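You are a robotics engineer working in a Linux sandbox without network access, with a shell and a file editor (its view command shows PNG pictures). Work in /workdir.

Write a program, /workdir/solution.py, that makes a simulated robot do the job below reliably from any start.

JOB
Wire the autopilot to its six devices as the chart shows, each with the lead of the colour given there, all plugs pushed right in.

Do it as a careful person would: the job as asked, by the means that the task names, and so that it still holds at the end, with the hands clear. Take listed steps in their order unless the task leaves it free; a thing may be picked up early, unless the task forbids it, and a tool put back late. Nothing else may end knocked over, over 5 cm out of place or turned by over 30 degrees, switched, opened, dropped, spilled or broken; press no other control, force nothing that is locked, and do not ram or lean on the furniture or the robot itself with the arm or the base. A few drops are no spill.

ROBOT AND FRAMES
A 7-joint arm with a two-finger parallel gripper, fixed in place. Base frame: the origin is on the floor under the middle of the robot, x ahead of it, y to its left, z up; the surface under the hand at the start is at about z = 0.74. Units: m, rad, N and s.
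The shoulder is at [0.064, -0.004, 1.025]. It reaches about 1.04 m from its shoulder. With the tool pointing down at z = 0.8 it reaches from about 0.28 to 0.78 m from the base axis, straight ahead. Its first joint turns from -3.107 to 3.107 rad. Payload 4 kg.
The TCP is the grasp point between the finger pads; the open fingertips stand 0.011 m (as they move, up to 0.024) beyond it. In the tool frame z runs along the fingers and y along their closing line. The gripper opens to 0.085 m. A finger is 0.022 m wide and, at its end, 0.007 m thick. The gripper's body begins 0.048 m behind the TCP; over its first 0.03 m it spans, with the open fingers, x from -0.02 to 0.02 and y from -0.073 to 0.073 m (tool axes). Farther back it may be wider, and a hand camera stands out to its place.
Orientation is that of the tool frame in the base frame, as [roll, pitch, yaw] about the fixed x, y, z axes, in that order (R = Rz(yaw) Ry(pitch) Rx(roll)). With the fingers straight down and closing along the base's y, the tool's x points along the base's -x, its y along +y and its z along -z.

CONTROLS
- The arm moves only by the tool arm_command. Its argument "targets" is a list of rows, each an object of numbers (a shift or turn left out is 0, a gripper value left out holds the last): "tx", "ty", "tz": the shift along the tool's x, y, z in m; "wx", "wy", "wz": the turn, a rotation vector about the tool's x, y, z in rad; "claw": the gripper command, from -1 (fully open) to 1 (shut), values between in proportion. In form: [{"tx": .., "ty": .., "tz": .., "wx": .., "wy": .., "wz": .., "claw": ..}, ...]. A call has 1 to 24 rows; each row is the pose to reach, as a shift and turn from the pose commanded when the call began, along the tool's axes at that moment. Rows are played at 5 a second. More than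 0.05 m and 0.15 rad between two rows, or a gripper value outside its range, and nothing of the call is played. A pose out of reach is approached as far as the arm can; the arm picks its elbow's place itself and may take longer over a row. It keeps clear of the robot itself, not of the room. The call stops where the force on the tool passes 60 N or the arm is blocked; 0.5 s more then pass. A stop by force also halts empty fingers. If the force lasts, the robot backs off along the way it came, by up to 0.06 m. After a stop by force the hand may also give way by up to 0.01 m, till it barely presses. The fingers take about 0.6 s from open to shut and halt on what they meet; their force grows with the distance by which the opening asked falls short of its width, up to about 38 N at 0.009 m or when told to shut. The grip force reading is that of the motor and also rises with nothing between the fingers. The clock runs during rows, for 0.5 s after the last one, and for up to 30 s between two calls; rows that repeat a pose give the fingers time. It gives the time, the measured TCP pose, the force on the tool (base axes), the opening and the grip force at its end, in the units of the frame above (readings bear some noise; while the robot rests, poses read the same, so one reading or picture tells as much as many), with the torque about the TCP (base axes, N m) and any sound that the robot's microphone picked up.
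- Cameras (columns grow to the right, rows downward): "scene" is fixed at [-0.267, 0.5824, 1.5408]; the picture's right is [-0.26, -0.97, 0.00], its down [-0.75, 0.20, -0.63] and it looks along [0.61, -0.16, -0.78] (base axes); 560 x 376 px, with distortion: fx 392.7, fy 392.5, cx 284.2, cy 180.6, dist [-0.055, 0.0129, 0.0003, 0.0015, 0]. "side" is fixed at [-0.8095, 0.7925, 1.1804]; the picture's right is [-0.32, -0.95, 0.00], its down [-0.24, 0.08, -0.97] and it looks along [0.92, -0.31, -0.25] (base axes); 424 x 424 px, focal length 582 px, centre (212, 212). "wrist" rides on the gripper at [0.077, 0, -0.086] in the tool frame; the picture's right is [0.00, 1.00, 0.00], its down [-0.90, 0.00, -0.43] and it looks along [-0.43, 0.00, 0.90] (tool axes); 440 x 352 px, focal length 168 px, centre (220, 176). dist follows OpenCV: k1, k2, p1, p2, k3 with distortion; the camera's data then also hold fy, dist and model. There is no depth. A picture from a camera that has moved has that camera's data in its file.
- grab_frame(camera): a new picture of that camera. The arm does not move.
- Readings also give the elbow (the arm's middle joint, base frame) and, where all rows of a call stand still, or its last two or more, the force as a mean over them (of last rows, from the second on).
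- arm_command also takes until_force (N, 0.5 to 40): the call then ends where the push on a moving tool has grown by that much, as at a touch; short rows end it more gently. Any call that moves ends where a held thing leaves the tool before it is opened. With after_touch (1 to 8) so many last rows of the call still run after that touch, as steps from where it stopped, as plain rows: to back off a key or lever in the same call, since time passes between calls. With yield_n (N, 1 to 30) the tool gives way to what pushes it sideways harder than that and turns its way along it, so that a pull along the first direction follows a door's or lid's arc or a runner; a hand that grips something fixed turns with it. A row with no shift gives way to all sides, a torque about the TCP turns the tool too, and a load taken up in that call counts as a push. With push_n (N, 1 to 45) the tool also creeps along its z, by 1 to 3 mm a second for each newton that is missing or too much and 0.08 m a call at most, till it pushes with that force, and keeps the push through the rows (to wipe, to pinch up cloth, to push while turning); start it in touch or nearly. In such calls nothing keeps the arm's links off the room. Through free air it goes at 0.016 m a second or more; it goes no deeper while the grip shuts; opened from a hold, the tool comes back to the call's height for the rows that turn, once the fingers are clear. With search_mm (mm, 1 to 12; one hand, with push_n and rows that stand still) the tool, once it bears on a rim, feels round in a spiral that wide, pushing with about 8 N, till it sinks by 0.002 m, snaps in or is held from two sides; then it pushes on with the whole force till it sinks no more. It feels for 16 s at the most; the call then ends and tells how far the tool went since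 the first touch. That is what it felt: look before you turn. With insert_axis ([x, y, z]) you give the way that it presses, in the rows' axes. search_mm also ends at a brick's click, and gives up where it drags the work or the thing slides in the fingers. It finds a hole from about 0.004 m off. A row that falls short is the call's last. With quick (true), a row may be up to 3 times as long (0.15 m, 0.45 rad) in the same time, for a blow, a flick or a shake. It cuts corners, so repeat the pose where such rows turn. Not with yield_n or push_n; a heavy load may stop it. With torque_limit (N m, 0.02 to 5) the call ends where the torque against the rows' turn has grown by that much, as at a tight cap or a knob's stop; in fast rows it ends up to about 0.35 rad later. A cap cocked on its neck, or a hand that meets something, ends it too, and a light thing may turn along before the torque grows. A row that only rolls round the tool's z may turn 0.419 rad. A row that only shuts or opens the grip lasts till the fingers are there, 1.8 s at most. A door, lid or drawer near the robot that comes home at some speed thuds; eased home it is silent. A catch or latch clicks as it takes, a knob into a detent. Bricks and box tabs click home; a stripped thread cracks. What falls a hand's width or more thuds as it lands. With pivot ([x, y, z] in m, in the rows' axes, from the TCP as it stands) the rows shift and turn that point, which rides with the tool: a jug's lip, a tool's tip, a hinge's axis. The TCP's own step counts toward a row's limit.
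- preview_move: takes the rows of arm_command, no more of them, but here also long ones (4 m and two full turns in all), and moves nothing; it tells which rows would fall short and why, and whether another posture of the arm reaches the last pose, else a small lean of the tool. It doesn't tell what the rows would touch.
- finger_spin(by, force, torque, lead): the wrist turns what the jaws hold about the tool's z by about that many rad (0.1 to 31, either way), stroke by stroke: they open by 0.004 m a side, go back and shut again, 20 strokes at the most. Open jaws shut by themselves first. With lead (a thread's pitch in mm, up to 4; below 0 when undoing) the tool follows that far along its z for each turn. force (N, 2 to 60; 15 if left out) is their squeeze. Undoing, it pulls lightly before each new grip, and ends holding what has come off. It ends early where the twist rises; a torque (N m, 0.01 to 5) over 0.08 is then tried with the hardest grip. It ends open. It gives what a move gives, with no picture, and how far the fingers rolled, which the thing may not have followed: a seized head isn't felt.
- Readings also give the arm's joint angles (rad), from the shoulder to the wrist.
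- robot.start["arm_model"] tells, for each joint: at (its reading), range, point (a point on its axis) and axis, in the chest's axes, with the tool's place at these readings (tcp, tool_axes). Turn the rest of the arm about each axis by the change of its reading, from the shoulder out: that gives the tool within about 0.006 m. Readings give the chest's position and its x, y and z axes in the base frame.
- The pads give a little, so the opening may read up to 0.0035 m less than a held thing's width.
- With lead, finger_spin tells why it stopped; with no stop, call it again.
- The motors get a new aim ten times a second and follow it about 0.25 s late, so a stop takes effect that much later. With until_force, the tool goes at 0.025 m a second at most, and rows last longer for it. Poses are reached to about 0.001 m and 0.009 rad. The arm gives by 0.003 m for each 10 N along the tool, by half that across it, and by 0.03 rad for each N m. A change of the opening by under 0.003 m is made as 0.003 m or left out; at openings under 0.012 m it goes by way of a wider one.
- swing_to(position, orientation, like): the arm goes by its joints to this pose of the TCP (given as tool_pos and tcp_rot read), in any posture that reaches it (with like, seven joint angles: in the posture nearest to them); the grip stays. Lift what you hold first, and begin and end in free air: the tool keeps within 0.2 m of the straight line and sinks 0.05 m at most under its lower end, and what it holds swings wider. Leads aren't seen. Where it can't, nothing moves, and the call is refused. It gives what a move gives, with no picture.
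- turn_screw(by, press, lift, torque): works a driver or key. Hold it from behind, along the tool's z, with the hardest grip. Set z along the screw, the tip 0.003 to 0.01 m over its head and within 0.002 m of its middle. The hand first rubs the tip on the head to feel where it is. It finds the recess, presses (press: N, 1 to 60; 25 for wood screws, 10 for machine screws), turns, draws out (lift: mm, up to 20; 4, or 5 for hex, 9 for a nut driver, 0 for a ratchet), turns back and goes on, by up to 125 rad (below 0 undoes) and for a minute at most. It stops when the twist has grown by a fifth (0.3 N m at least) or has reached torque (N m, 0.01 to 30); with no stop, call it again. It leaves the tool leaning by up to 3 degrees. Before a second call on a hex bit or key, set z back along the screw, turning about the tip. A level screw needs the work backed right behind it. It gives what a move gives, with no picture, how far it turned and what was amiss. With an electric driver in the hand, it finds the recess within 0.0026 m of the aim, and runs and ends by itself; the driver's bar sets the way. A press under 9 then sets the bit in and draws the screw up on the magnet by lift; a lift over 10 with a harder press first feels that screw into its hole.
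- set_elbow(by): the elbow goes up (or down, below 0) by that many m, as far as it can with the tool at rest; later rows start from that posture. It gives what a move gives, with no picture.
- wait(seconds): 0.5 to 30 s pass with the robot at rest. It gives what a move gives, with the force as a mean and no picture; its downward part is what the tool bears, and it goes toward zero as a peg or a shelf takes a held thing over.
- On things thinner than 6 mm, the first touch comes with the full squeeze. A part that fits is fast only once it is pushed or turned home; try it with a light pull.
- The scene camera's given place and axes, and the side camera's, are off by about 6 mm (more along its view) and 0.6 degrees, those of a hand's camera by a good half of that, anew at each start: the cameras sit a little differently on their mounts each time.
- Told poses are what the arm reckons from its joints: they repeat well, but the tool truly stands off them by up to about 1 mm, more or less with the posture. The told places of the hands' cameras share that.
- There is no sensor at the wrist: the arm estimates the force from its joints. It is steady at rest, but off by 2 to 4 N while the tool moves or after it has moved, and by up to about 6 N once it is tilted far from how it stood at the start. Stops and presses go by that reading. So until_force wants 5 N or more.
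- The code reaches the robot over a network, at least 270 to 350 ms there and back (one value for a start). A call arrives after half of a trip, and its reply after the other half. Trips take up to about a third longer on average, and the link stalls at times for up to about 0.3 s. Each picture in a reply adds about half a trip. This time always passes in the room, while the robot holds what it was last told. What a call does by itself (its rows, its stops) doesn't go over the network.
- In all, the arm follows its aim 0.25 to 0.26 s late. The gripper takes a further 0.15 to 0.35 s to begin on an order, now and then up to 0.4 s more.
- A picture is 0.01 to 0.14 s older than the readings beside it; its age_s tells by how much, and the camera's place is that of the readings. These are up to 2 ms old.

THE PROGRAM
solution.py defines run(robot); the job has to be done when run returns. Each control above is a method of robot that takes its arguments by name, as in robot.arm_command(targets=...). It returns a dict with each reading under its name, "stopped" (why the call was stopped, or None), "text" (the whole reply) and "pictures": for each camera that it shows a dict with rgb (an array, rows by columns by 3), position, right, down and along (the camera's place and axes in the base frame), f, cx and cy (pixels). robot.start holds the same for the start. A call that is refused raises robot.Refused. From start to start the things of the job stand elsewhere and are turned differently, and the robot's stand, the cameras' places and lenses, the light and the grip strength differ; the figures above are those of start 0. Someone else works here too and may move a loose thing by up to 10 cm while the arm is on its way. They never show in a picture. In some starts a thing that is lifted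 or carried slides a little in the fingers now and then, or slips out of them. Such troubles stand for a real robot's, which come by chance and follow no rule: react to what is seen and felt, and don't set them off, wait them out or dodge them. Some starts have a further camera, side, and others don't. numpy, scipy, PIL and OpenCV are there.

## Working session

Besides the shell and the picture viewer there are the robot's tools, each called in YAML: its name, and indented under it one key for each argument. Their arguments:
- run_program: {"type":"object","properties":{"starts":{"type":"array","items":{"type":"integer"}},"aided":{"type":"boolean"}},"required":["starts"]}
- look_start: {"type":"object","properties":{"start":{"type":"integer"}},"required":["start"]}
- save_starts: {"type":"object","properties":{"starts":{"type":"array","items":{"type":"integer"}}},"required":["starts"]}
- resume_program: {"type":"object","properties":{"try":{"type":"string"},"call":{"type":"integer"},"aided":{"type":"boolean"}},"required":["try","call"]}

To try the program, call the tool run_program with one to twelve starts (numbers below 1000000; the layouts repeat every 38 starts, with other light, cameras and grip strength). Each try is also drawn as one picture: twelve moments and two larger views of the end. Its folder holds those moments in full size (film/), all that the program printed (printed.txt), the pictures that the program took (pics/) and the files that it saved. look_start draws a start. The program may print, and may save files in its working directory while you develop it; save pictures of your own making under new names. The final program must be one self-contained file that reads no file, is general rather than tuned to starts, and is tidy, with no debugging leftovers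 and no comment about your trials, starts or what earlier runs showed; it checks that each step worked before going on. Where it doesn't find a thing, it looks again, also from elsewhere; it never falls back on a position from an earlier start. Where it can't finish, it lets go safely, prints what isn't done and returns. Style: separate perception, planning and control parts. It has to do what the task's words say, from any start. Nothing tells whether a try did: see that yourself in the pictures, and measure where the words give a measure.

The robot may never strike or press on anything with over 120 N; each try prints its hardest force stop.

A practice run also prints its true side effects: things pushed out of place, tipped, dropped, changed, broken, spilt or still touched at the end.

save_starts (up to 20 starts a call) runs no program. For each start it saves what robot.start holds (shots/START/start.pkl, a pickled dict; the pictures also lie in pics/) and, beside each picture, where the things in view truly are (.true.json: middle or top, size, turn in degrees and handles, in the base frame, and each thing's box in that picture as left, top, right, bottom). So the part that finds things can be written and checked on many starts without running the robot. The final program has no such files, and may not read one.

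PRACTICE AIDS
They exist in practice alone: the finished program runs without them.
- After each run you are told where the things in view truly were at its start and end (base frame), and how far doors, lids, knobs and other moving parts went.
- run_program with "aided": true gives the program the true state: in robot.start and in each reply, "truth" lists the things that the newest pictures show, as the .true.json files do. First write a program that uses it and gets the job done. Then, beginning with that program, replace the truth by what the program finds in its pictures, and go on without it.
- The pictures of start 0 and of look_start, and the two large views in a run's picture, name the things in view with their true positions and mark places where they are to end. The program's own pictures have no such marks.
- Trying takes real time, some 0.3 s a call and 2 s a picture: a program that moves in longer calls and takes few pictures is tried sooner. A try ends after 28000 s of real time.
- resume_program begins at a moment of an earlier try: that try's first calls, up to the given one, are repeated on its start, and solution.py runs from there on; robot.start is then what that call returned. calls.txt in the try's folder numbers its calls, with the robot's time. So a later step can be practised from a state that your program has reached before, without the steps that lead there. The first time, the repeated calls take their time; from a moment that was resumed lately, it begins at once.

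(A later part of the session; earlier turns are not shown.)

```bash
cd /workdir && cat src/k_plan.py
```

```text
# ---------------------------------------------------------------- planning

# Costs of grasps: with a lead in the way, and with the rail in the way.
HINDERED, IMPOSSIBLE = 6, 100
# A plug can be carried by its cord up to this far behind it; from farther back it is trailed.
SHORT_TAIL = 0.022


@dataclass
class Grasp:
    """Where the TCP goes, the opening on the way, how bad a choice it is, and the place along the cord if on that.

    Only a `firm` grasp is good for pushing the plug in.
    """
    pose: Pose
    gap: float
    cost: float = 0.0
    along: float = None
    firm: bool = False

    @property
    def tips(self):
        return self.pose @ [0, 0, NARROW_TIP_Z]

    @property
    def carries_plug(self):
        return self.along is None or self.along <= SHORT_TAIL


@dataclass
class Landing:
    """Where a hanging lead's free plug is to lie, the way (+1 or -1) along u that the hand goes on, and its goal."""
    p: np.ndarray
    way: int
    socket: Socket


@functools.cache
def hand_shell(gap):
    """Points on the outside of the fingers, the hand and its camera (tool frame)."""
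    heights = np.arange(0, 0.141, 0.007)
    x, y = hand_girth(heights, gap)
    shell = [np.c_[a * x, b * y, tip_depth(gap) - heights] for a in (-1, 0, 1) for b in (-1, -0.5, 0, 0.5, 1)]
    return np.concatenate(shell + [grid([0.05, 0.1], [-0.03, 0, 0.03], [-0.11, -0.065])])


def rail_clearance(points, seated=()):
    """How far the nearest of the points is from the boxes, their aerials and the plugs in them."""
    blocks = [[(-0.33, -0.002, 0), (0.33, 0.08, 0.012)], [(-0.308, 0, 0), (0.308, 0.08, 0.074)],
              [(-0.113, 0, 0), (0.113, 0.08, 0.084)], [(-0.31, 0.02, 0), (-0.19, 0.08, 0.122)],
              [(0.12, 0.02, 0), (0.25, 0.08, 0.122)]]
    blocks += [[(s.u - s.plug_width / 2, -0.03, SOCKET_Z - 0.007), (s.u + s.plug_width / 2, 0, SOCKET_Z + 0.007)]
               for s in seated]
    low, high = np.array(blocks).transpose(1, 0, 2)[:, :, None]
    return np.maximum(low - points, points - high).max(-1).min()


def lead_clearance(pose, gap, points, headroom=np.inf):
    """How far the fingers, come down to a pose and closing, stay from the leads' points.

    What passes between them higher than `headroom` above their tips does not count.
    """
    x, y, z = (pose.inverse() @ points).T
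    x, y, height = np.abs(x), np.abs(y), tip_depth(gap) - z
    apart = np.max([x - FINGER_HALF, y - gap / 2 - FINGER_THICK, 1 * MM - 2 * (height + CORD_RADIUS),
                    np.minimum(gap / 2 - y, height - headroom)], 0)
    return np.sort(np.r_[apart, [0.01] * 3])[2]


def brushes(pose, gap, points):
    """How many of the leads' points the hand would push aside on its way down to a pose."""
    x, y, z = (pose.inverse() @ points).T
    half_x, half_y = hand_girth(tip_depth(gap) - z, gap)
    return np.sum((np.abs(x) < half_x) & (np.abs(y) < half_y) & (z < tip_depth(gap)))


def in_reach(pose, shoulder):
    """Whether the hand can be at this pose with the elbow still bent and the wrist not bent too far."""
    wrist = pose @ [0, 0, -WRIST_TO_TCP] - shoulder
    span = np.linalg.norm(wrist)
    forearm_angle = np.arccos(np.clip((span ** 2 + FOREARM ** 2 - UPPER_ARM ** 2) / (2 * span * FOREARM), -1, 1))
    return span < UPPER_ARM + FOREARM - 0.04 and np.arccos(pose.R[:, 2] @ wrist / span) - 0.7 * forearm_angle < 1.83


def tilt_to_reach(position, heading, shoulder):
    """The least forward lean of the fingers that brings the TCP within reach of this place."""
    return next((tilt for tilt in np.arange(0.1, 0.7, 0.025) if in_reach(hand_pose(position, heading, tilt), shoulder)), 0.7)


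def within_turn(heading, place, shoulder, spare=0.0):
    """The nearest heading that the last joint can give the hand at a place, with an angle to spare."""
    bearing = heading_of(place - shoulder)
    return np.clip(heading, bearing - MOST_TURN + spare, bearing + MOST_TURN - spare)


def brought_in_reach(pose, shoulder):
    """The pose with the hand turned back, and the fingers leaning away from the robot, as far as it takes."""
    heading = hand_heading(pose)
    back = Pose.level(0, 0, 0, within_turn(heading, pose.p, shoulder) - heading).R
    leans = Rotation.from_rotvec(np.arange(0, 0.7, 0.025)[:, None] * unit(np.cross(pose.p - shoulder, UP))).as_matrix()
    poses = [Pose(lean @ back @ pose.R, pose.p) for lean in leans]
    return next((leant for leant in poses if in_reach(leant, shoulder)), poses[-1])


def kept_off(position, shoulder):
    """The position, moved outward if it is too near the robot for the elbow."""
    outward = np.subtract(position, shoulder) * [1, 1, 0]
    return position + outward * max(0.255 / np.linalg.norm(outward) - 1, 0)


def fingers_at(spot, heading, tilt, floor):
    """The TCP pose with the fingertips about a spot and their lowest corner at the height `floor`."""
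    pose = hand_pose([spot[0], spot[1], floor + FINGER_HALF * np.sin(abs(tilt))], heading, tilt)
    return pose.shifted(-pose.R[:, 2] * NARROW_TIP_Z)


def nearness(places, others, reach):
    """For each place, how many of the others are close to it."""
    return sum(ramp(np.linalg.norm((places - other)[..., :2], axis=-1), reach, reach / 3) for other in others)


def socket_grasp(plug, shoulder):
    """The firm grasp on a plug that sits in a socket."""
    pose = fingers_at(plug.pose @ [0, -4.5 * MM, 0], 0, tilt_to_reach(plug.p + UP * 0.02, 0, shoulder), SOCKET_Z - 5 * MM)
    return Grasp(pose, plug.width + 7 * MM, firm=True)


def long_leg(site, grasp):
    """A level frame at a grasp, facing away from the longer part of the lead, and how far down that part hangs."""
    if grasp.along is None:
        return site.plug.level_pose, HANGING_LENGTH
    at, rest = site.cord[round(grasp.along / CORD_STEP)], CORD_LENGTH - 0.02 - grasp.along
    return at @ Pose.level(0, 0, 0, np.pi * (rest < grasp.along)), HANGING_LENGTH - 0.01 - min(grasp.along, rest)


class GraspPlanner:
    """Chooses how to take hold of a lead at a site, clear of the rail, of other leads and of grasps that failed.

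    Unless the lead is known to lie `on_top`, a cord that crosses it near the grasp counts against that.
    """

    def __init__(self, site, shoulder, seated, tried, on_top):
        self.site, self.plug, self.shoulder = site, site.plug, shoulder
        self.seated, self.tried, self.on_top = seated, tried, on_top

    def _can_turn(self, heading, spare=0.0):
        return within_turn(heading, self.plug.p, self.shoulder, spare) == heading

    def _either_way(self, heading):
        return heading if self._can_turn(heading, 0.35) else wrapped(heading + np.pi)

    def _rated(self, grasp, headroom=np.inf):
        pose, gap, along = grasp.pose, grasp.gap, grasp.along
        points = self.site.obstacles(along or 0)
        leads, rail = lead_clearance(pose, gap, points, headroom), rail_clearance(pose @ hand_shell(gap), self.seated)
        stiff = (-np.inf if grasp.carries_plug else along - FINGER_HALF, 0 if along is None else along + FINGER_HALF)
        grasp.cost += 2 * ramp(leads, 2.5 * MM, 0) + 2 * ramp(rail, 6 * MM, 2 * MM) \
            + ramp(brushes(pose, gap, points), 0, 60) + 2 * nearness(grasp.tips, self.tried, 0.012) \
            + (HINDERED - leads / MM) * (leads < 0.3 * MM) + IMPOSSIBLE * (rail < 2 * MM) \
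            + (0 if self.on_top else HINDERED * self.site.burden(*stiff))
        return grasp

    def _on_body(self, shift, back, heading, tilt, floor):
        underside = self.plug.pose @ [shift, -back, -PLUG_HEIGHT / 2]
        return fingers_at(underside, heading, tilt, max(underside[2] + 1.5 * MM, floor))

    def firm(self, least_tilt):
        """The best way to take the plug by the rear of its body, with the pin standing out in front."""
        plug, grasps = self.plug, []
        unsure = 2.5 * (plug.p[2] > resting_height(plug.pitch) + 1 * MM) \
            + IMPOSSIBLE * (plug.score == 0 or not self._can_turn(plug.heading))
        for (room, shift), (back, floor), lean in itertools.product(
                [(5.5, 0), (4, 0), (2.5, 0), (3, 1.2), (3, -1.2)], [(4.5, 0), (7, 0), (9.5, 0), (4.5, 5)], (0, 0.1, 0.2)):
            tilt = max(least_tilt + plug.pitch, 0.03) + lean
            bias = unsure + 0.25 * (5.5 - room + abs(shift)) + 0.3 * (back - 4.5) + floor * (0.1 + 1.5 * tilt) + 7 * lean
            if lean == 0 or tilt < 0.31:
                pose = self._on_body(shift * MM, back * MM, plug.heading, tilt, floor * MM)
                grasps.append(self._rated(Grasp(pose, plug.width + 2 * room * MM, bias, firm=True)))
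        return min(grasps, key=lambda grasp: grasp.cost)

    def _loosely_on_body(self):
        for (room, shift), back, floor, tilt in itertools.product(
                [(3, 0), (5.5, 0), (5, 2.5), (5, -2.5), (10, 0), (10, 6), (10, -6), (18, 0)],
                (-16, -8, 0, 8, 14), (1.5, 5), (0.03, 0.25)):
            bias = 0.1 * (abs(room - 5.5) + abs(shift) + floor) + 0.004 * back ** 2 + 8 * tilt
            pose = self._on_body(shift * MM, back * MM, self._either_way(self.plug.heading), tilt, floor * MM)
            yield self._rated(Grasp(pose, self.plug.width + 2 * room * MM, bias), headroom=PLUG_HEIGHT - floor * MM)

    def _on_cord(self):
        for (k, frame), room, turn, tilt in itertools.product(
                enumerate(self.site.cord), (6, 4, 2.5), (0, -0.3, 0.3), (0.03, 0.25)):
            along, heading = k * CORD_STEP, self._either_way(frame.vector()[5] + turn)
            gap = 2 * (CORD_RADIUS + (room + 1) * MM + FINGER_HALF * abs(turn))
            bias = 0.9 + 12 * along + 0.8 * (along > SHORT_TAIL) + 0.2 * (6 - room) + 3 * abs(turn) + 8 * tilt \
                + 60 * max(frame.p[2] - 0.008, 0)
            pose = fingers_at(frame.p, heading, tilt, max(frame.p[2] - 6 * MM, 0.5 * MM))
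            yield self._rated(Grasp(pose, gap, bias, along))

    def loose(self):
        """The best way, if any, to take the plug or its cord that is good enough to move it elsewhere."""
        grasps = [*self._on_cord(), *(self._loosely_on_body() if self.plug.score else [])]
        return sorted(grasps, key=lambda grasp: grasp.cost)[:1]


def crowding(litter, spots):
    """How much of the litter is in the way of the fingers with a plug lying at each of the spots (u, v, heading)."""
    discs = placed(grid([0], [-0.028, -0.011, 0.003, 0.018], [0]), spots)
    clearance = litter.query(discs[..., :2])[0] - [0.004, 0.021, 0.021, 0.01]
    return (1.7 * ramp(clearance, 0.004, -0.016) + 0.5 * ramp(clearance, 0.025, 0)).sum(1)


def awkwardness(places, shoulder):
    """How near each of the places is to the rail, to the table's edges or to the robot."""
    u, v = places[:, :2].T
    return 8 * (ramp(v, -0.075, -0.04) + ramp(v, -0.21, -0.26) + ramp(np.abs(u), 0.29, 0.34)
                + ramp(np.hypot(u - shoulder[0], v - shoulder[1]), 0.3, 0.25))


def most_promising_first(plugs, table, shoulder, tried, landed):
    """A lead's plugs in the order of how freely they seem to lie.

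    The end that a lead has hung from is bent, and is better held again than left to land by itself.
    """
    points, colours = table
    spots = np.array([plug.spot[:3] for plug in plugs])
    cost = crowding(cKDTree(points[colours != plugs[0].colour, :2]), spots) + awkwardness(spots, shoulder) \
        + 2 * nearness(spots, tried, 0.02) + 2.5 * nearness(spots, landed[-1:], 0.18)
    return [plugs[k] for k in np.argsort(cost)]


def choose_landing(table, colour, sockets, shoulder, tried):
    """The best landing of a lead: its free plug clear of the other leads, and the cord about stretched."""
    points, colours = table
    spots = grid(np.arange(-0.3, 0.301, 0.01), np.arange(-0.24, -0.095, 0.01), [np.pi / 2, -np.pi / 2])
    u, v, way = spots[:, 0], spots[:, 1], np.sign(spots[:, 2])
    onward = (np.where(way > 0, sockets[1].u, sockets[0].u) - u) * way
    span = np.hypot(onward, v + BOOT_END)
    cost = crowding(cKDTree(points[colours != colour, :2]), spots) + awkwardness(spots, shoulder) \
        + 8 * ramp(span, 0.28, 0.36) + 4 * ramp(span, 0.25, 0.12) + 8 * ramp(onward, 0.15, -0.02) + ramp(v, -0.16, -0.1) \
        + 2 * ramp(np.hypot(u - shoulder[0], v - shoulder[1]), 0.5, 0.65) + nearness(spots, tried, 0.04)
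    best = cost.argmin()
    log('  landing', spots[best] * [1e3, 1e3, 1], round(cost[best], 1))  # DBG
    return Landing(np.array([u[best], v[best], 0]), way[best], sockets[int(way[best] > 0)])


def laying_path(landing, length):
    """Frames for a lead's upper end: over the landing, as the free plug meets the table, and on till that lies."""
    steps = [(0, 1 + 0.044 / length), (0, 0.97), (0.2, 0.9), (0.37, 0.78), (0.52, 0.57)]
    heading = -1.4 * landing.way
    above = landing.p + HANGING_LAG * ahead(heading)
    return [Pose.level(*above + np.array([landing.way * along, 0, up]) * length, heading) for along, up in steps]


def stretching_path(socket):
    """Frames for the free plug of a lead that is in a socket: its cord nearly taut, more than taut, and lying.

    The plug points down from the line of the cord throughout.
    """
    boot = Pose.level(socket.u, -PLUG_LENGTH / 2 - BOOT_END, SOCKET_Z, 1.83 * np.sign(socket.u))
    slack, taut = (boot @ Pose.pitched(0.7, CORD_LENGTH + more) @ Pose.pitched(-0.9, BOOT_END) for more in (-0.028, 0.02))
    return slack, taut, boot @ Pose.level(0, CORD_LENGTH - 0.02, 0.02 - SOCKET_Z, 0) @ Pose.pitched(-0.5)


class PlacePlanner:
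    """Chooses where a plug can lie clear of the leads on the table, within its cord's reach of its other end."""

    def __init__(self, plug, litter, other_end, shoulder, tried):
        self.plug, self.litter = plug, cKDTree(litter[:, :2])
        self.other_end, self.shoulder, self.tried = other_end, shoulder, tried

    def _place_cost(self, places, tether):
        slack = tether - np.linalg.norm(places[:, :2] - self.other_end[:2], axis=1)
        return awkwardness(places, self.shoulder) + 8 * ramp(slack, 0, -0.06)

    def _spot_cost(self, spots):
        return crowding(self.litter, spots) + self._place_cost(spots, CORD_LENGTH - 0.07) \
            + 2 * nearness(spots, [self.plug.p, *self.tried], 0.04)

    def spot(self, near, offset=0.0):
        """A level frame to lay the plug down in, not far from a place; the hand heads off from it by `offset`."""
        headings = np.clip(self.plug.heading, -1.2, 1.2) * np.array([1, 0.5, 0])
        headings = within_turn(headings + offset, near, self.shoulder, 0.3) - offset
        spots = grid(near[0] + np.arange(-0.15, 0.151, 0.01), np.arange(-0.25, -0.05, 0.01), headings)
        cost = self._spot_cost(spots) + 12 * np.linalg.norm(spots[:, :2] - near[:2], axis=1) \
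            + 0.3 * np.abs(spots[:, 2]) + 0.4 * np.abs(spots[:, 2] - self.plug.heading)
        u, v, heading = spots[cost.argmin()]
        return Pose.level(u, v, PLUG_HEIGHT / 2, heading)

    def pull(self, grasp):
        """The level shift of a grasp on the cord that trails the plug to a free place."""
        shifts = grid(*[np.arange(-0.15, 0.151, 0.01)] * 2, [0])
        ends, tail = grasp.tips + shifts, grasp.along + BOOT_END
        du, dv, _ = (self.plug.p - ends).T
        span = np.hypot(du, dv) + 1e-6
        spots = np.c_[ends[:, :2] + np.c_[du, dv] * np.minimum(tail / span, 1)[:, None], np.arctan2(-du, dv)]
        cost = 0.5 * self._spot_cost(spots) + self._place_cost(ends, CORD_LENGTH - 0.04 - grasp.along) \
            + 8 * ramp(span - tail, 0.04, 0) + 12 * np.linalg.norm(shifts, axis=1) + 0.5 * np.abs(spots[:, 2])
        return shifts[cost.argmin()]


def final_loop(sockets):
    """Points (u, v) along the loop that a lead makes once it joins its two sockets."""
    left, right = (socket.u for socket in sockets)
    depth = np.sqrt(max(CORD_LENGTH ** 2 - (1.15 * (right - left)) ** 2, 0)) / 2
    return np.c_[np.linspace(left, right, 60), -0.03 - depth * (1 - np.linspace(-1, 1, 60) ** 2)]


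def next_lead(wiring, loose, trouble):
    """The lead to begin with, so that finished loops come to lie on few of the plugs still loose."""
    def covers(first, later):
        loop = final_loop(wiring[first])
        return sum(ramp(np.linalg.norm(loop - plug.p[:2], axis=1).min(), 0.035, 0.012) for plug in loose[later])

    cost = {pair: covers(*pair) for pair in itertools.permutations(loose, 2)}
    return min(itertools.permutations(loose),
               key=lambda order: trouble[order[0]] + sum(cost[pair] for pair in itertools.combinations(order, 2)))[0]
```

```bash
cd /workdir && cat src/m_arm.py; sed -n 1,200p src/p_job.py
```

```text
# ---------------------------------------------------------------- control: the arm

class Arm:
    """Moves the hand between poses given in `frame` and keeps track of the pose last commanded."""

    # Wrist flipped and elbow out to the left: the last joint can then turn the hand either way.
    WORK_POSTURE = np.array([0.81, 0.51, 1.4, 1.34, 2.55, -1.51, 0.5])
    WORK_SWIVEL = 0.75

    def __init__(self, robot):
        self.robot = robot
        self.frame = Pose(np.eye(3), np.zeros(3))
        self.camera_offset = Pose(np.eye(3), np.zeros(3))
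        self.heard = ""
        self._side, self._shut = 0, False
        self._bias = np.zeros(3)
        self._take(robot.start)
        self._aim = self._measured

    @property
    def pose(self):
        return self.frame.inverse() @ self._measured.shifted(self._bias)

    @property
    def aim(self):
        return self.frame.inverse() @ self._aim.shifted(self._bias)

    @property
    def shoulder(self):
        return self.frame.inverse() @ np.add(self.robot.start["chest position"],
                                             self.robot.start["arm_model"]["point"][1])

    @property
    def force(self):
        return self.frame.R.T @ self.reply["wrist_force"]

    @property
    def gap(self):
        return self.reply["finger_gap"]

    @property
    def holding(self):
        return self._shut and self.gap > 0.6 * MM

    @property
    def joints(self):
        return np.array(self.reply["joint angles"])

    def _take(self, reply):
        self.reply = reply
        self._measured = Pose(Rotation.from_euler("xyz", reply["tcp_rot"]).as_matrix(), np.array(reply["tool_pos"]))
        self._listen(reply)

    def _listen(self, reply):
        self.heard += "".join(line for line in reply["text"].splitlines() if line.startswith("heard"))
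        if 'heard' in reply['text']: log('  ~', [l for l in reply['text'].splitlines() if 'heard' in l], 'wrist' in reply.get('pictures', {}))  # DBG

    def look(self):
        """A picture from the hand. Its camera's place also tells where the hand is among the things seen."""
        reply = self.robot.grab_frame(camera="wrist")
        self.last = reply  # DBG
        self._listen(reply)
        view = View(reply["pictures"]["wrist"])
        self._bias = (view.pose @ CAMERA_MOUNT.inverse()).p - self._measured.p
        view.pose = self.frame.inverse() @ view.pose @ self.camera_offset
        view.hidden = hand_mask(view.moved_to(CAMERA_MOUNT @ self.camera_offset), self.gap)
        return view

    def _tool_at(self, joints):
        start = self.robot.start
        model = start["arm_model"]
        tool = Pose(np.array(model["tool_axes"]).T, np.array(model["tcp"]))
        for point, axis, turn in list(zip(model["point"], model["axis"], joints - model["at"]))[::-1]:
            R = Rotation.from_rotvec(np.array(axis) * turn).as_matrix()
            tool = Pose(R, point - R @ point) @ tool
        return Pose(np.array(start["chest axes"]).T, np.array(start["chest position"])) @ tool

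    def _swing(self, joints):
        tool = self._tool_at(joints)
        try:
            self._take(self.robot.swing_to(position=tool.p.tolist(), like=joints.tolist(),
                                           orientation=Rotation.from_matrix(tool.R).as_euler("xyz").tolist()))
        except self.robot.Refused:
            return False
        log('swung', joints, self.joints)  # DBG
        self._aim = self._measured
        return True

    def take_work_posture(self):
        """Swings to the work posture high over the table, in parts where the whole way is refused.

        The elbow goes out to the right, away from the mast on the stand, unless the rail is on that side.
        """
        self.move(self.aim.shifted(UP * max(0.0, 0.36 - self.aim.p[2])))
        x, y, _ = -self.frame.R @ self.shoulder
        bearing = np.arctan2(y, x)
        side = 1 if bearing < -0.5 else -1
        goal = self.WORK_POSTURE * np.resize([side, 1], 7) + np.eye(7)[0] * bearing
        for _ in range(10):
            if not any(self._swing(self.joints + share * (goal - self.joints)) for share in (1, 0.7, 0.58, 0.35, 0.2)):
                log('refused', self.joints)  # DBG
                self._take(self.robot.set_elbow(by=-0.04))
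            if np.abs(goal - self.joints).max() < 0.6:
                self._side = side
                return
        raise Unfinished("the arm cannot take its work posture")

    @property
    def in_work_posture(self):
        _, lean, twist, _, roll, bend, _ = self.joints
        return lean > 0 and twist * self._side > 0 and roll * self._side > 0 and bend < -0.3

    def _elbow_swivel(self):
        """How far the elbow is turned from the top of its circle to its side, and half that circle's height."""
        wrist, elbow = self.pose @ [0, 0, -WRIST_TO_TCP], self.frame.inverse() @ self.reply["elbow"]
        left = unit(np.cross(UP, wrist - self.shoulder))
        up = unit(np.cross(wrist - self.shoulder, left))
        aside, above = np.array([left * self._side, up]) @ (elbow - self.shoulder)
        return np.arctan2(aside, above), np.hypot(aside, above) * up[2]

    def mind_elbow(self):
        """Brings the elbow back to its place in the work posture, from which the arm lets it stray."""
        swivel, rise = self._elbow_swivel()
        if self._side and swivel > 0 and abs(swivel - self.WORK_SWIVEL) > 0.3:
            self._take(self.robot.set_elbow(by=float(rise * (np.cos(self.WORK_SWIVEL) - np.cos(swivel)))))
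            log('  elbow', round(swivel, 2), round(self._elbow_swivel()[0], 2), self.joints)  # DBG

    def _path(self, goals, step, turn):
        """Poses along the straight lines through the goals, no farther apart than a step and a turn."""
        path = [self.aim]
        for goal in goals:
            begin = path[-1]
            way = (begin.inverse() @ goal).vector()
            count = int(np.ceil(max(np.linalg.norm(way[:3]) / step, np.linalg.norm(way[3:]) / turn, 1e-6)))
            path += [begin @ Pose.from_vector(way * k / count) for k in range(1, count + 1)]
        return path[1:]

    def move(self, *goals, gap=None, step=0.04, settle=1, pressing=False, **options):
        """Goes through the goals in straight lines. True if it arrived, as far as a `pressing` arm that gives can."""
        leeway = 0.04 if pressing else 0.004
        path = self._path(goals, step, 0.13) + [goals[-1]] * settle
        while path:
            part, path = (path, []) if len(path) <= 24 else (path[:20], path[20:])
            shifts = [(self.aim.inverse() @ pose).vector() for pose in part]
            rows = [dict(zip(("tx", "ty", "tz", "wx", "wy", "wz"), shift.tolist())) for shift in shifts]
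            if gap is not None:
                rows[0]["claw"] = float(np.clip(1 - 2 * gap / 0.085, -1, 1))
                self._shut = gap == 0
            self._take(self.robot.arm_command(targets=rows, **options))
            self._aim = self._aim @ Pose.from_vector(shifts[-1])
            if not self.reply["stopped"] and not self._near_aim(leeway):
                log('  lag', (self._aim.inverse() @ self._measured).vector() * 1e3, self.joints)  # DBG
                self._take(self.robot.arm_command(targets=[{}] * 3))
            if self.reply["stopped"] or not self._near_aim(leeway):
                log('  stop', self.reply['stopped'], (self._aim.inverse() @ self._measured).vector() * 1e3, self.joints)  # DBG
                self._aim = self._measured
                return False
        if not pressing:
            self._aim = self._aim @ Pose.from_vector(0.3 * (self._aim.inverse() @ self._measured).vector())
        return True

    def _near_aim(self, leeway):
        error = (self._aim.inverse() @ self._measured).vector()
        return np.linalg.norm(error[:3]) < leeway and np.linalg.norm(error[3:]) < 8 * leeway

    def roam(self, *goals, gap=None):
        """Goes briskly through goals in free air. True if it arrived."""
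        for pose in self._path(goals, 1.0, 0.7):
            if not self.move(pose, gap=gap):
                return False
            self.mind_elbow()
        return True

    @property
    def strained(self):
        return np.linalg.norm(self.force) > PULL_LIMIT + 1

    def ease(self, *goals):
        """Goes through the goals slowly and bit by bit. False, with the hand a bit back, if anything holds it."""
        for pose in self._path(goals, 0.04, 0.5):
            before = self.aim
            if not self.move(pose, step=0.02, settle=0, until_force=PULL_LIMIT) or self.strained:
                log('  held back', self.pose.p * 1e3, self.force)  # DBG
                self.move(before, pressing=True)
                return False
            self.mind_elbow()
        return True

    def set_gap(self, gap):
        self.move(self.aim, gap=gap, settle=2, pressing=True)


# ---------------------------------------------------------------- control: looking about

class Scout:
    """Carries the hand's camera about and reports what it shows.

    It is `wary` once a cord may be standing up from the table, where a hand that goes sideways could catch it.
    """

    def __init__(self, arm, seated):
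        self.arm, self.seated = arm, seated
        self.wary = False

    def travel(self, goal, gap=None):
        """Takes the empty hand to a pose, over the top of whatever may be in the way. True if it arrived."""
        arm = self.arm
        begin, shell = arm.aim, hand_shell(max(arm.gap, gap or 0))
        way = (begin.inverse() @ goal).vector()
        clear = all(rail_clearance(begin @ Pose.from_vector(way * k) @ shell, self.seated) > 0.008
                    for k in np.linspace(0.05, 0.95, 19))
        height = 0.23 if self.wary else 0 if clear else 0.16
        over = [brought_in_reach(pose.shifted(UP * (height - pose.p[2])), arm.shoulder)
                for pose in (begin, goal) if pose.p[2] < height]
        arrived = arm.roam(*over, goal, gap=gap)
        if not arrived and not self.wary: log('! wary')  # DBG
        self.wary |= not arrived
        return arrived

    def look_from(self, position, heading=0.0, tilt=0.1):
        position = kept_off(position, self.arm.shoulder)
        tilt = max(tilt, tilt_to_reach(position, heading, self.arm.shoulder))
        pose = hand_pose(position, heading, tilt)
        while rail_clearance(pose @ hand_shell(FULL_GAP), self.seated) < 0.018:
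            pose = pose.shifted(UP * 0.01)
        self.travel(pose, FULL_GAP)
        return self.arm.look()

    def look_along(self, positions):
        """Views from a row of positions, beginning at its nearer end."""
        order = 1 if self.arm.aim.p[0] < np.mean(positions, 0)[0] else -1
        return [self.look_from(position) for position in positions[::order]]

    def find_rail(self):
        """Makes the rail's frame, as yet to a centimetre or two, the arm's; looks round if the start does not show it."""
        arm = self.arm
        views = [View(picture) for picture in arm.robot.start["pictures"].values()]
        home = arm.aim
        for turn in (0, -0.35, 0.35, -0.7, None):
            rail = find_rail_roughly(views)
            if rail is not None:
                arm.frame = rail
                return
            if turn is not None:
                arm.move((Pose.level(0, 0, 0, turn) @ home).shifted(UP * 0.1))
                views = [arm.look(), View(arm.robot.grab_frame(camera="scene")["pictures"]["scene"])]
        raise Unfinished("the rail with the autopilot is nowhere to be seen")

    def measure_rail(self):
        """Makes the rail's frame exact by the ports' labels, and finds how the hand's camera sits on its mount."""
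        arm = self.arm
        for du, dv in ((0, 0), (0.03, -0.015), (-0.03, 0.015), (0, -0.03)):
            arm.camera_offset = Pose.level(0, 0, 0, 0)
            table_views = [self.look_from([u + du, -0.2 + dv, 0.2]) for u in (-0.03, 0.03)]
            row = find_label_row(self.look_from([du, -0.08 + dv, 0.21], 0, 0.35))
            if row is None:
                continue
            arm.frame = arm.frame @ row
            views = [arm.look()] + [self.look_from(*place) for place in (
                ([0.02, -0.04, 0.15], 0.55, 0.3), ([-0.02, -0.04, 0.15], -0.55, 0.3), ([0, -0.045, 0.085], 0, 0.2))]
            rail, arm.camera_offset, misfit = calibrate(views, table_views)
            log('rail', (arm.frame @ rail).vector() * 1e3, 'cam', arm.camera_offset.vector() * 1e3, misfit)  # DBG
            if misfit < 0.5:
                arm.frame = arm.frame @ rail
                dump('cal', (arm.frame, arm.camera_offset))  # DBG
                return
        raise Unfinished("the autopilot's ports cannot be made out")

    def read_chart(self):
        """Finds the chart's drawing from afar, and reads it from close by."""
        for u, distance in ((0, 0.056), (0.07, 0.05), (-0.07, 0.075), (0.03, 0.1)):
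            spot = find_drawing(self.look_from([u, 0.12 - distance, 0.41], 0, 0.5))
            if spot is not None:
                chart = Pose.level(spot[0], spot[1], DRAWING_Z, spot[2])
                view = self.look_from(chart @ [u / 4, -distance, 0.076], spot[2], 0.5)
                dump('chart', view)  # DBG
                log('chart', self.arm.joints)  # DBG
                wiring = read_wiring(view)
                self.arm.move(self.arm.aim.shifted(-0.14 * ahead(spot[2])))
                if wiring is not None:
                    return wiring
        raise Unfinished("the chart cannot be read")

    def survey(self, back=0.0):
        """Views that cover the table before the rail, or as much farther back."""
        if not self.arm.in_work_posture:
            log('posture', self.arm.joints)  # DBG
            self.arm.take_work_posture()
        views = self.look_along([[u, v - back, 0.19] for u, v in ((-0.22, -0.095), (0, -0.12), (0.22, -0.095))])
        dump('survey', views)  # DBG
        return views

    def _map_round(self, place):
        views = self.look_along([[place[0] + du, place[1] + dv, 0.1] for du, dv in ((-0.1, 0.04), (0, -0.035), (0.1, 0.04))])
        return views, lead_points(views, place, SITE_REACH, list(self.seated.values()))

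    def inspect(self, plug):
        """Looks at a plug from three sides. One that cannot be made out keeps its place, with no score."""
        u, v, _ = plug.p - 0.015 * ahead(plug.heading)
        views, points = self._map_round([u, v])
        near = find_plugs(views, plug.colour, plug.width, (u - 0.06, v - 0.06, u + 0.06, min(v + 0.06, TABLE_AREA[3])))
        near = [other for other in near
                if np.linalg.norm(other.p - plug.p) < (0.015 if plug.score else 0.04) and other.score > 0.4]
        plug = measure_plug(views, near[0]) if near else replace(plug, score=0.0)
        dump('inspect', (views, plug, self.arm.last.get('truth')))  # DBG
        log('inspect', plug.p * 1e3, 'h', round(plug.heading, 2), 'p', round(plug.pitch, 2), 'sc', round(plug.score, 2), true_plug(self.arm, plug))  # DBG
        return Site(plug, *points)

    def follow_cord(self, site):
        """The site with a further stretch of the plug's cord in it."""
        place = site.cord[-1] @ [0, -0.03, 0]
        views, (points, colours) = self._map_round(place)
        dump('follow', (views, place))  # DBG
        keep = cKDTree(points).query(site.points)[0] > 6 * MM
        return Site(site.plug, np.r_[site.points[keep], points], np.r_[site.colours[keep], colours])

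    def look_into(self, sockets):
        """What the sockets, each with the colour that belongs there, show from close above."""
        places = {min((-0.215, -0.05, 0.05, 0.215), key=lambda u: abs(u - socket.u)) for socket in sockets}
        views = self.look_along([[u, 0.045, 0.15] for u in sorted(places)])
        dump('final', (views, self.arm.last.get('truth')))  # DBG
        return {socket: plug_in_socket(views, socket, colour) for socket, colour in sockets.items()}


# ---------------------------------------------------------------- control: handling a lead

class Handler:
    """The hand's single steps with a lead. `held` is always the plug's frame in the tool frame."""

    def __init__(self, arm, scout):
        self.arm, self.scout = arm, scout

    def _still_there(self, plug):
        view = self.arm.look()
        again = fit_plug([view], plug.colour, plug.width, plug.spot)
        log('  again', plug.pose.inverse() @ again.p * 1e3, round(again.heading - plug.heading, 2), round(again.score, 2))  # DBG
        dump('again', (view, plug))  # DBG
        return again.score == 0 or (np.linalg.norm(again.p - plug.p) < 5 * MM and again.score > 0.4 * plug.score)

    def _reach_round(self, grasp, plug):
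        """Brings the open fingers down round a plug or its cord. False if it has gone or something is in the way."""
        arm = self.arm
        above = grasp.pose.shifted(-0.055 * grasp.pose.R[:, 2])
        if not self.scout.travel(above.shifted(UP * 0.03), grasp.gap) or not arm.move(above):
            log('cannot reach', arm.joints)  # DBG
            return False
        if grasp.along is None and plug.score and not self._still_there(plug):
            return False
        if not arm.move(grasp.pose, until_force=9) and arm.pose.p[2] - grasp.pose.p[2] > 1.5 * MM:
            log('  touched', (arm.pose.p - grasp.pose.p) * 1e3)  # DBG
            arm.move(above)
            return False
        return True

    def _holds(self, width):
        return abs(self.arm.gap - width + 0.3 * MM) < 1.5 * MM

    def holds_on_side(self, plug):
        """Whether the fingers have closed on a flat plug's broad sides, or on a square one's edges."""
        return self._holds(PLUG_HEIGHT if plug.width == FLAT else ROUND * np.sqrt(2))

    def grip(self, grasp, plug):
        """Takes hold of a plug or its cord; gives `held`, or None if it is not in hand as the grasp means it to be."""
        arm = self.arm
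        if not self._reach_round(grasp, plug):
            return None
        arm.set_gap(0.0)
        log('  gap', arm.gap)  # DBG
        if not (self._holds(plug.width) or self.holds_on_side(plug) if grasp.firm else arm.holding):
            self.let_go(max(grasp.gap, arm.gap + 4 * MM))
            return None
        return Pose(grasp.pose.R.T @ plug.pose.R, (arm.pose.inverse() @ plug.p) * [1, not grasp.firm, 1])

    def let_go(self, gap=None):
        """Opens the fingers and draws them back. What they still hold high up is brought down to the table first."""
        arm = self.arm
        for v in (-0.15, -0.1, -0.2):
            if arm.holding and arm.aim.p[2] > 0.1:
                log('  come down', arm.aim.p * 1e3)  # DBG
                arm.ease(brought_in_reach(hand_pose([np.clip(arm.aim.p[0], -0.25, 0.25), v, 0.05]), arm.shoulder))
        arm.set_gap(gap or max(arm.gap + 0.01, 0.018))
        arm.ease(arm.aim.shifted(-0.06 * arm.aim.R[:, 2] * (arm.aim.p[2] < 0.15)))

    def lift(self, height):
        """Lifts the gripped plug and takes it clear of the rail, so that the hand can turn."""
        up = self.arm.aim.shifted(-self.arm.aim.R[:, 2] * height)
        return self.arm.ease(up, up.shifted([0, min(0, -0.09 - up.p[1]) * ramp(abs(up.R[1, 1]), 0.05, 0.3), 0]))

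    def relay(self, leg, length, landing):
        """Lifts the gripped lead out from under all others and lays its long leg down on top of them.
```

```bash
cd /workdir && sed -n 200,600p src/p_job.py
```

```text
        """Lifts the gripped lead out from under all others and lays its long leg down on top of them.

        `leg` is that leg's frame at the grasp. False, with the lead put back, if something holds it.
        """
        arm, start = self.arm, self.arm.aim
        laying = [frame @ leg.inverse() @ start for frame in laying_path(landing, length)]
        top = hand_pose([start.p[0], min(start.p[1], -0.15), HANGING_LENGTH + 0.06], 0, 0.1)
        rise, top, over, *laying = (brought_in_reach(pose, arm.shoulder) for pose in (start.shifted(UP * 0.16), top, *laying))
        way_back = [start.shifted(UP * 0.008)]
        for pose in (start.shifted(-0.03 * start.R[:, 2]), rise, top, over):
            if not (arm.ease(pose) and arm.holding):
                break
            way_back.insert(0, pose)
        else:
            log('  over', arm.joints)  # DBG
            if arm.move(over, settle=8) and arm.move(*laying, step=0.02) and arm.holding:
                return True
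        log('  put back', arm.gap)  # DBG
        self.scout.wary = True
        if arm.holding:
            arm.ease(*way_back)
        self.let_go()
        return False

    def set_down(self, landing, length):
        """Lays the rest of a lead down after its long leg, and lets go."""
        arm = self.arm
        u = np.clip(landing.p[0] + landing.way * 0.8 * length, -0.26, 0.26)
        arm.move(brought_in_reach(Pose(arm.aim.R, np.array([u, landing.p[1], 0.04])), arm.shoulder), until_force=7)
        self.let_go()

    def lay_down(self, held, spot):
        """Lays the held plug down in a frame on the table, drawing it backward at the last so that it lies straight."""
        arm = self.arm
        down = (spot @ held.inverse()).shifted(UP * 2 * MM + 0.012 * spot.R[:, 1])
        if not arm.ease(down.shifted(UP * np.clip(arm.aim.p[2] - down.p[2], 0.03, 0.06))):
            down = arm.aim.shifted(UP * min(0, down.p[2] - arm.aim.p[2]))
        if rail_clearance(down @ hand_shell(0.03), self.scout.seated) > 2 * MM:
            arm.move(down, until_force=7)
            arm.ease(arm.aim.shifted(UP * 0.5 * MM - 0.012 * spot.R[:, 1]))
        self.let_go()

    def trail(self, shift):
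        """Draws the gripped cord along just above the table, and lets go."""
        arm, lift = self.arm, UP * 0.012
        log('  pull', shift * 1e3)  # DBG
        arm.ease(arm.aim.shifted(lift), arm.aim.shifted(lift + shift))
        self.let_go()

    def stretch(self, held, socket):
        """Draws the cord from a socket to a plug that was lifted on its side gently taut, and lays it down.

        That takes out the bends that roll the plug on its side, and leaves one that will roll it flat.
        """
        arm = self.arm
        slack, taut, down = (brought_in_reach(frame @ held.inverse(), arm.shoulder) for frame in stretching_path(socket))
        if arm.ease(brought_in_reach(hand_pose((arm.aim.p + slack.p) / 2), arm.shoulder), slack):
            arm.move(taut, step=0.002, settle=0, until_force=6)
            log('! stretch', (arm.pose.p - taut.p) * 1e3, arm.force)  # DBG
            arm.move(slack, pressing=True)
        self.lay_down(held, down @ held)

    @staticmethod
    def _lined_up(held, socket, depth):
        """The hand's pose with the held plug's pin so deep in a socket."""
        return Pose.level(socket.u, depth - PIN_LENGTH - PLUG_LENGTH / 2, SOCKET_Z, 0) @ held.inverse()

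    def carry(self, held, socket):
        """Brings the lifted plug before its socket. True if it came there freely and is still in hand."""
        before = self._lined_up(held, socket, -0.008)
        ok = self.arm.ease(before.shifted([0, -0.03, 0.03]), before.shifted(UP * 0.015), before)
        log('  carried', ok, self.arm.force, self.arm.gap)  # DBG
        return ok and self._holds(socket.plug_width)

    def _push(self, held, socket):
        """Aims the held plug ever deeper, the arm acting as a spring, till it snaps home or goes no farther.

        Gives how far it went in under the harder part of the push.
        """
        arm, depths = self.arm, [-2 * MM]
        for aim in (6, 11, 23, 31):
            arm.move(self._lined_up(held, socket, aim * MM), pressing=True, step=0.004)
            depths.append((arm.pose @ held).p[1] + PLUG_LENGTH / 2 + PIN_LENGTH)
            log('   push', aim, (arm.pose @ held @ [0, PLUG_LENGTH / 2 + PIN_LENGTH, 0] - [socket.u, 0, SOCKET_Z]) * 1e3, 'F', arm.force, arm.heard)  # DBG
            if "snap" in arm.heard or arm.reply["stopped"] or depths[-1] - depths[-2] < 0.25 * MM:
                break
        return np.diff(depths[2:4]).sum()

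    def _grip_anew(self, width):
        """Lets a plug that is wedged half way in come straight."""
        log('  anew')  # DBG
        self.arm.move(self.arm.pose, pressing=True)
        self.arm.set_gap(width + 5 * MM)
        self.arm.set_gap(0.0)

    def _leave_in(self, width):
        self.arm.move(self.arm.pose.shifted([0, 1 * MM, 0]), pressing=True)
        self.let_go(width + 7 * MM)

    def insert(self, held, socket):
        """Pushes the held plug home and lets go. False, with it drawn out again, if that is in vain.

        Further tries allow for a plug that points or sits lower or higher in the fingers than it seemed to.
        """
        arm, width = self.arm, socket.plug_width
        dump('before', (arm.look(), held, arm.pose, socket, arm.last.get('truth')))  # DBG
        log('  before', true_plug(arm, Plug('', (arm.pose @ held).p, 0, 0, 0)), (arm.pose @ held @ [0, PLUG_LENGTH / 2 + PIN_LENGTH, 0] - [socket.u, 0, SOCKET_Z]) * 1e3)  # DBG
        arm.heard = ""
        for dip, lower in ((0, 0), (0.08, 0.5), (0, 2.5), (-0.15, -0.5), (0.17, 1), (0, -2)):
            guess = held @ Pose.from_vector([0, 0, -lower * MM, -dip, 0, 0])
            if not arm.move(self._lined_up(guess, socket, -0.008)):
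                break
            if self._push(guess, socket) > 1.5 * MM and "snap" not in arm.heard:
                self._grip_anew(width)
                self._push(guess, socket)
            if "snap" in arm.heard:
                self._leave_in(width)
                log('  relaxed')  # DBG
                return True
            arm.move(self._lined_up(guess, socket, -0.016), pressing=True, step=0.008)
            if arm.strained or not self._holds(width):
                break
        arm.ease(arm.aim.shifted([0, -0.03, 0.02]))
        return False

    def press_home(self, plug):
        """Feels for a plug in its socket and pushes it right in. Whether one is there; None if it is out of reach."""
        arm, grasp = self.arm, socket_grasp(plug, self.arm.shoulder)
        if not self._reach_round(grasp, plug):
            return None
        arm.set_gap(0.0)
        there = self._holds(plug.width)
        log('  press', there, arm.gap)  # DBG
        if there:
            arm.move(arm.aim.shifted([0, 0.018 - PLUG_LENGTH / 2 - plug.p[1], 0]), pressing=True, step=0.004)
        self._leave_in(plug.width)
        return there

    def unplug(self, plug):
        """Draws a plug out of its socket; gives `held`, or None if it stays in."""
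        arm = self.arm
        held = self.grip(socket_grasp(plug, arm.shoulder), plug)
        if held is None:
            return None
        arm.move(arm.aim.shifted([0, -0.03, 0]), pressing=True, step=0.006)
        log('  unplug', arm.force, arm.gap)  # DBG
        if arm.strained or not self._holds(plug.width):
            self._leave_in(plug.width)
            return None
        return held


# ---------------------------------------------------------------- control: the job

class Wirer:
    """Finds the rail, reads the chart and wires one lead after another.

    Each lead is first lifted clear and laid on top of the others, so that it cannot catch in them.
    """

    def __init__(self, robot):
        self.arm = Arm(robot)
        self.wiring, self.seated, self.loose = {}, {}, {}
        self.table = self.on_top = None
        self.scout = Scout(self.arm, self.seated)
        self.handler = Handler(self.arm, self.scout)
        self.tried = {colour: [] for colour in COLOURS}
        self.landed = {colour: [] for colour in COLOURS}
        self.left_on_side, self.stretched, self.pressed = set(), set(), set()

    @property
    def colour_of(self):
        return {socket: colour for colour, sockets in self.wiring.items() for socket in sockets}

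    def open_sockets(self, colour):
        return [socket for socket in self.wiring[colour] if socket not in self.seated]

    def filled_sockets(self, colour):
        return [socket for socket in self.wiring[colour] if socket in self.seated]

    def tied_at(self, colour):
        """Where a lead's cord leaves its socket, or the middle of the table if it is in none."""
        ends = [[socket.u, -PLUG_LENGTH, 0] for socket in self.filled_sockets(colour)]
        return np.array(ends[0] if ends else [0, -0.15, 0])

    def feel_socket(self, socket, seen):
        """Settles by touch whether a socket holds its plug, which is then pushed right in."""
        plug = seen if seen.score > SEEN_IN_SOCKET else seated_plug(socket, seen.colour)
        there = self.handler.press_home(plug)
        log('! felt', socket.name, round(seen.score, 2), there)  # DBG
        if there:
            self.seated[socket] = plug.colour
            self.pressed.add(socket)
        elif there is not None:
            self.seated.pop(socket, None)

    def check_sockets(self, views):
        """Looks more closely at any socket that the views show otherwise than it was left."""
        scores = {socket: plug_in_socket(views, socket, colour).score for socket, colour in self.colour_of.items()}
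        log('  sockets', [round(scores[s], 2) for s in scores if s in self.seated], [round(scores[s], 2) for s in scores if s not in self.seated])  # DBG
        for socket, score in scores.items():
            if score != 0 and (score < 0.38 if socket in self.seated else score > 0.55):
                seen = self.scout.look_into({socket: self.colour_of[socket]})[socket]
                log('! doubt', socket.name, round(score, 2), round(seen.score, 2))  # DBG
                if (seen.score > SEEN_IN_SOCKET) != (socket in self.seated):
                    self.feel_socket(socket, seen)

    def take_stock(self):
        """Checks the plugs put in so far and finds the loose ones, looking farther back for any that is missed."""
        views = self.scout.survey()
        self.check_sockets(views)
        self.loose = self.loose_plugs(views)
        if not all(self.loose.values()):
            views += self.scout.survey(back=0.08)
            self.loose = self.loose_plugs(views)
        self.table = points, colours = table_points(views)
        for colour, plugs in self.loose.items():
            width = self.wiring[colour][0].plug_width
            self.loose[colour] = plugs or guess_plugs(points[colours == colour], colour, width, self.tied_at(colour))
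            log('  ', colour, [(p.p[:2] * 1e3, round(p.heading, 2), round(p.score, 2)) for p in self.loose[colour]])  # DBG

    def loose_plugs(self, views):
        loose = {}
        for colour, sockets in self.wiring.items():
            if self.open_sockets(colour):
                plugs = find_plugs(views, colour, sockets[0].plug_width, TABLE_AREA)
                plugs = [plug for plug in plugs if plug.score > 0.4 + 0.05 * nearness(plug.p, self.tried[colour], 0.03)]
                loose[colour] = plugs[:len(self.open_sockets(colour))]
        return loose

    def choose(self):
        """The lead to work on: one that is begun is finished first."""
        begun = [colour for colour in self.loose if len(self.open_sockets(colour)) == 1]
        if begun:
            return self.on_top if self.on_top in begun else begun[0]
        loose = {colour: plugs for colour, plugs in self.loose.items() if plugs}
        if not loose:
            raise Unfinished("no more leads can be found")
        return next_lead(self.wiring, loose, {colour: len(self.tried[colour]) // 4 for colour in loose})

    def plan_grasp(self, colour, socket):
        """Looks at a lead's loose plugs, and along its cord where need be; gives a site and the grasp to use there."""
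        tried, options = self.tried[colour], []

        def planner(site):
            return GraspPlanner(site, self.arm.shoulder, self.seated, tried, colour == self.on_top)

        def best():
            return min(options, key=lambda option: option[1].cost + (not option[1].firm) * (2 + 0.5 * len(tried)))

        least_tilt = tilt_to_reach([socket.u, -0.02, 0.055], 0, self.arm.shoulder)
        for plug in most_promising_first(self.loose[colour], self.table, self.arm.shoulder, tried, self.landed[colour]):
            site = self.scout.inspect(plug)
            options.append((site, planner(site).firm(least_tilt)))
            log('grasp', round(options[-1][1].cost, 1), 'burden', site.burden(-1, 0))  # DBG
            if options[-1][1].cost < 3:
                return options[-1]
            options += [(site, grasp) for grasp in planner(site).loose()]
        for _ in range(2):
            if site.cord and best()[1].cost > HINDERED:
                site = self.scout.follow_cord(site)
                options += [(site, grasp) for grasp in planner(site).loose()]
        return best()

    def take_hold(self, colour, socket):
        """Grips a lead as well as it lets itself be gripped: the site, the grasp, and `held` or None."""
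        site, grasp = self.plan_grasp(colour, socket)
        self.tried[colour].append(grasp.tips)
        log('take', 'firm' if grasp.firm else f'body{(site.plug.pose.inverse() @ grasp.tips)[1] * -1e3:.0f}' if grasp.along is None else f'cord{grasp.along * 1e3:.0f}', round(grasp.cost, 1))  # DBG
        return site, grasp, self.handler.grip(grasp, site.plug) if grasp.cost < IMPOSSIBLE else None

    def places(self, plug, other_end):
        points, colours = self.table
        litter = points[(colours != plug.colour) | (np.linalg.norm(points - plug.p, axis=1) > 0.09)]
        return PlacePlanner(plug, litter, other_end, self.arm.shoulder, self.tried[plug.colour])

    def landing(self, colour):
        return choose_landing(self.table, colour, self.wiring[colour], self.arm.shoulder, self.landed[colour][-3:])

    def relay(self, colour, leg, length, landing):
        self.landed[colour].append(landing.p)
        self.on_top = colour if self.handler.relay(leg, length, landing) else None
        return self.on_top is not None

    def plug_in(self, plug, held, socket, other_end):
        """Puts the lifted plug into its socket, or else down at a free place."""
        handler = self.handler
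        if handler.carry(held, socket) and handler.insert(held, socket):
            self.seated[socket] = plug.colour
            self.pressed.discard(socket)
            self.tried[plug.colour].clear()
        else:
            handler.lay_down(held, self.places(plug, other_end).spot((self.arm.aim @ held).p + [0, -0.03, 0]))

    def begin_lead(self, colour):
        """Lays a loose lead on top of the others, and puts in the plug that it is held by if the grip is firm.

        A plug that proves to lie on its side is left once, so that the other one gets its turn.
        """
        landing = self.landing(colour)
        site, grasp, held = self.take_hold(colour, landing.socket)
        if held is None:
            return
        on_side = grasp.firm and self.handler.holds_on_side(site.plug)
        if on_side and colour not in self.left_on_side:
            self.left_on_side.add(colour)
            self.tried[colour].append(grasp.tips)
            self.handler.let_go(grasp.gap + 4 * MM)
            return
        self.left_on_side.discard(colour)
        leg, length = long_leg(site, grasp)
        if not self.relay(colour, leg, length, landing):
            return
        if grasp.firm and not on_side:
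            self.plug_in(site.plug, held, landing.socket, landing.p)
        else:
            self.handler.set_down(landing, length)

    def finish_lead(self, colour):
        """Puts a lead's second plug in, or at least does something about what keeps it from being gripped firmly."""
        handler, (socket,) = self.handler, self.open_sockets(colour)
        site, grasp, held = self.take_hold(colour, socket)
        if held is None:
            return
        plug, places = site.plug, self.places(site.plug, self.tied_at(colour))
        if not grasp.carries_plug:
            handler.trail(places.pull(grasp))
        elif not (handler.lift(0.06) and grasp.firm):
            spot = places.spot(plug.p, hand_heading(grasp.pose) - plug.heading)
            log('  to', spot.vector()[[0, 1, 5]] * 1e3)  # DBG
            handler.lay_down(held @ plug.pose.inverse() @ plug.level_pose, spot)
        elif handler.holds_on_side(plug):
            handler.stretch(held, *self.filled_sockets(colour))
            self.stretched.add(colour)
        else:
            self.plug_in(plug, held, socket, self.tied_at(colour))

    def redo_lead(self, colour):
        """Draws out the one plug that is in, and begins the lead anew from there."""
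        socket, = self.filled_sockets(colour)
        plug, landing = seated_plug(socket, colour), self.landing(colour)
        self.tried[colour].append(plug.p)
        self.stretched.discard(colour)
        held = self.handler.unplug(plug)
        if held is None:
            return
        del self.seated[socket]
        if self.relay(colour, self.arm.aim @ held, HANGING_LENGTH, landing):
            self.plug_in(plug, held, landing.socket, landing.p)

    def all_home(self):
        """Looks closely at all the plugs and presses on any that is doubtful. True if none is."""
        plugs = self.scout.look_into(self.seated)
        log('final', {s.name[-3:]: (round(p.p[1] * 1e3 + 12.5, 1), round(p.score, 2)) for s, p in plugs.items()})  # DBG
        doubtful = [socket for socket in standing_out(plugs) if socket not in self.pressed]
        for socket in doubtful:
            self.pressed.add(socket)
            self.feel_socket(socket, plugs[socket])
        return not doubtful

    def advance(self, colour):
        """Takes the next step with a lead. After several in vain with its second plug, it is begun anew."""
        log(f'== {self.arm.reply["t"]:.0f}s', colour, len(self.open_sockets(colour)), len(self.tried[colour]))  # DBG
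        if not self.filled_sockets(colour):
            self.begin_lead(colour)
        elif colour in self.stretched or not self.loose[colour] or len(self.tried[colour]) % 4 == 3:
            self.redo_lead(colour)
        else:
            self.finish_lead(colour)

    def work(self):
        self.scout.find_rail()
        self.arm.take_work_posture()
        self.wiring = self.scout.read_chart()
        log('wiring', {c: [s.name for s in ss] for c, ss in self.wiring.items()})  # DBG
        self.scout.measure_rail()
        for attempt in range(MOST_ATTEMPTS):
            self.take_stock()
            if self.loose:
                self.advance(self.choose())
            elif self.all_home():
                print('attempts', attempt)  # DBG
                return
        raise Unfinished("too many attempts failed")

    def withdraw(self):
        """Opens the fingers and lifts the hand clear."""
        arm = self.arm
        if arm.gap < FULL_GAP - 0.01:
            self.handler.let_go()
        arm.move(arm.aim.shifted(UP * np.clip(0.3 - arm.aim.p[2], 0, 0.1)))


def run(robot):
    wirer = Wirer(robot)
    try:
        wirer.work()
    except (Unfinished, robot.Refused) as trouble:
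        missing = [socket.name for socket in DEVICES + PORTS if socket not in wirer.seated]
        print(f"Not done: {trouble}. Still without a plug: {', '.join(missing) or 'none'}.")
    wirer.withdraw()
```

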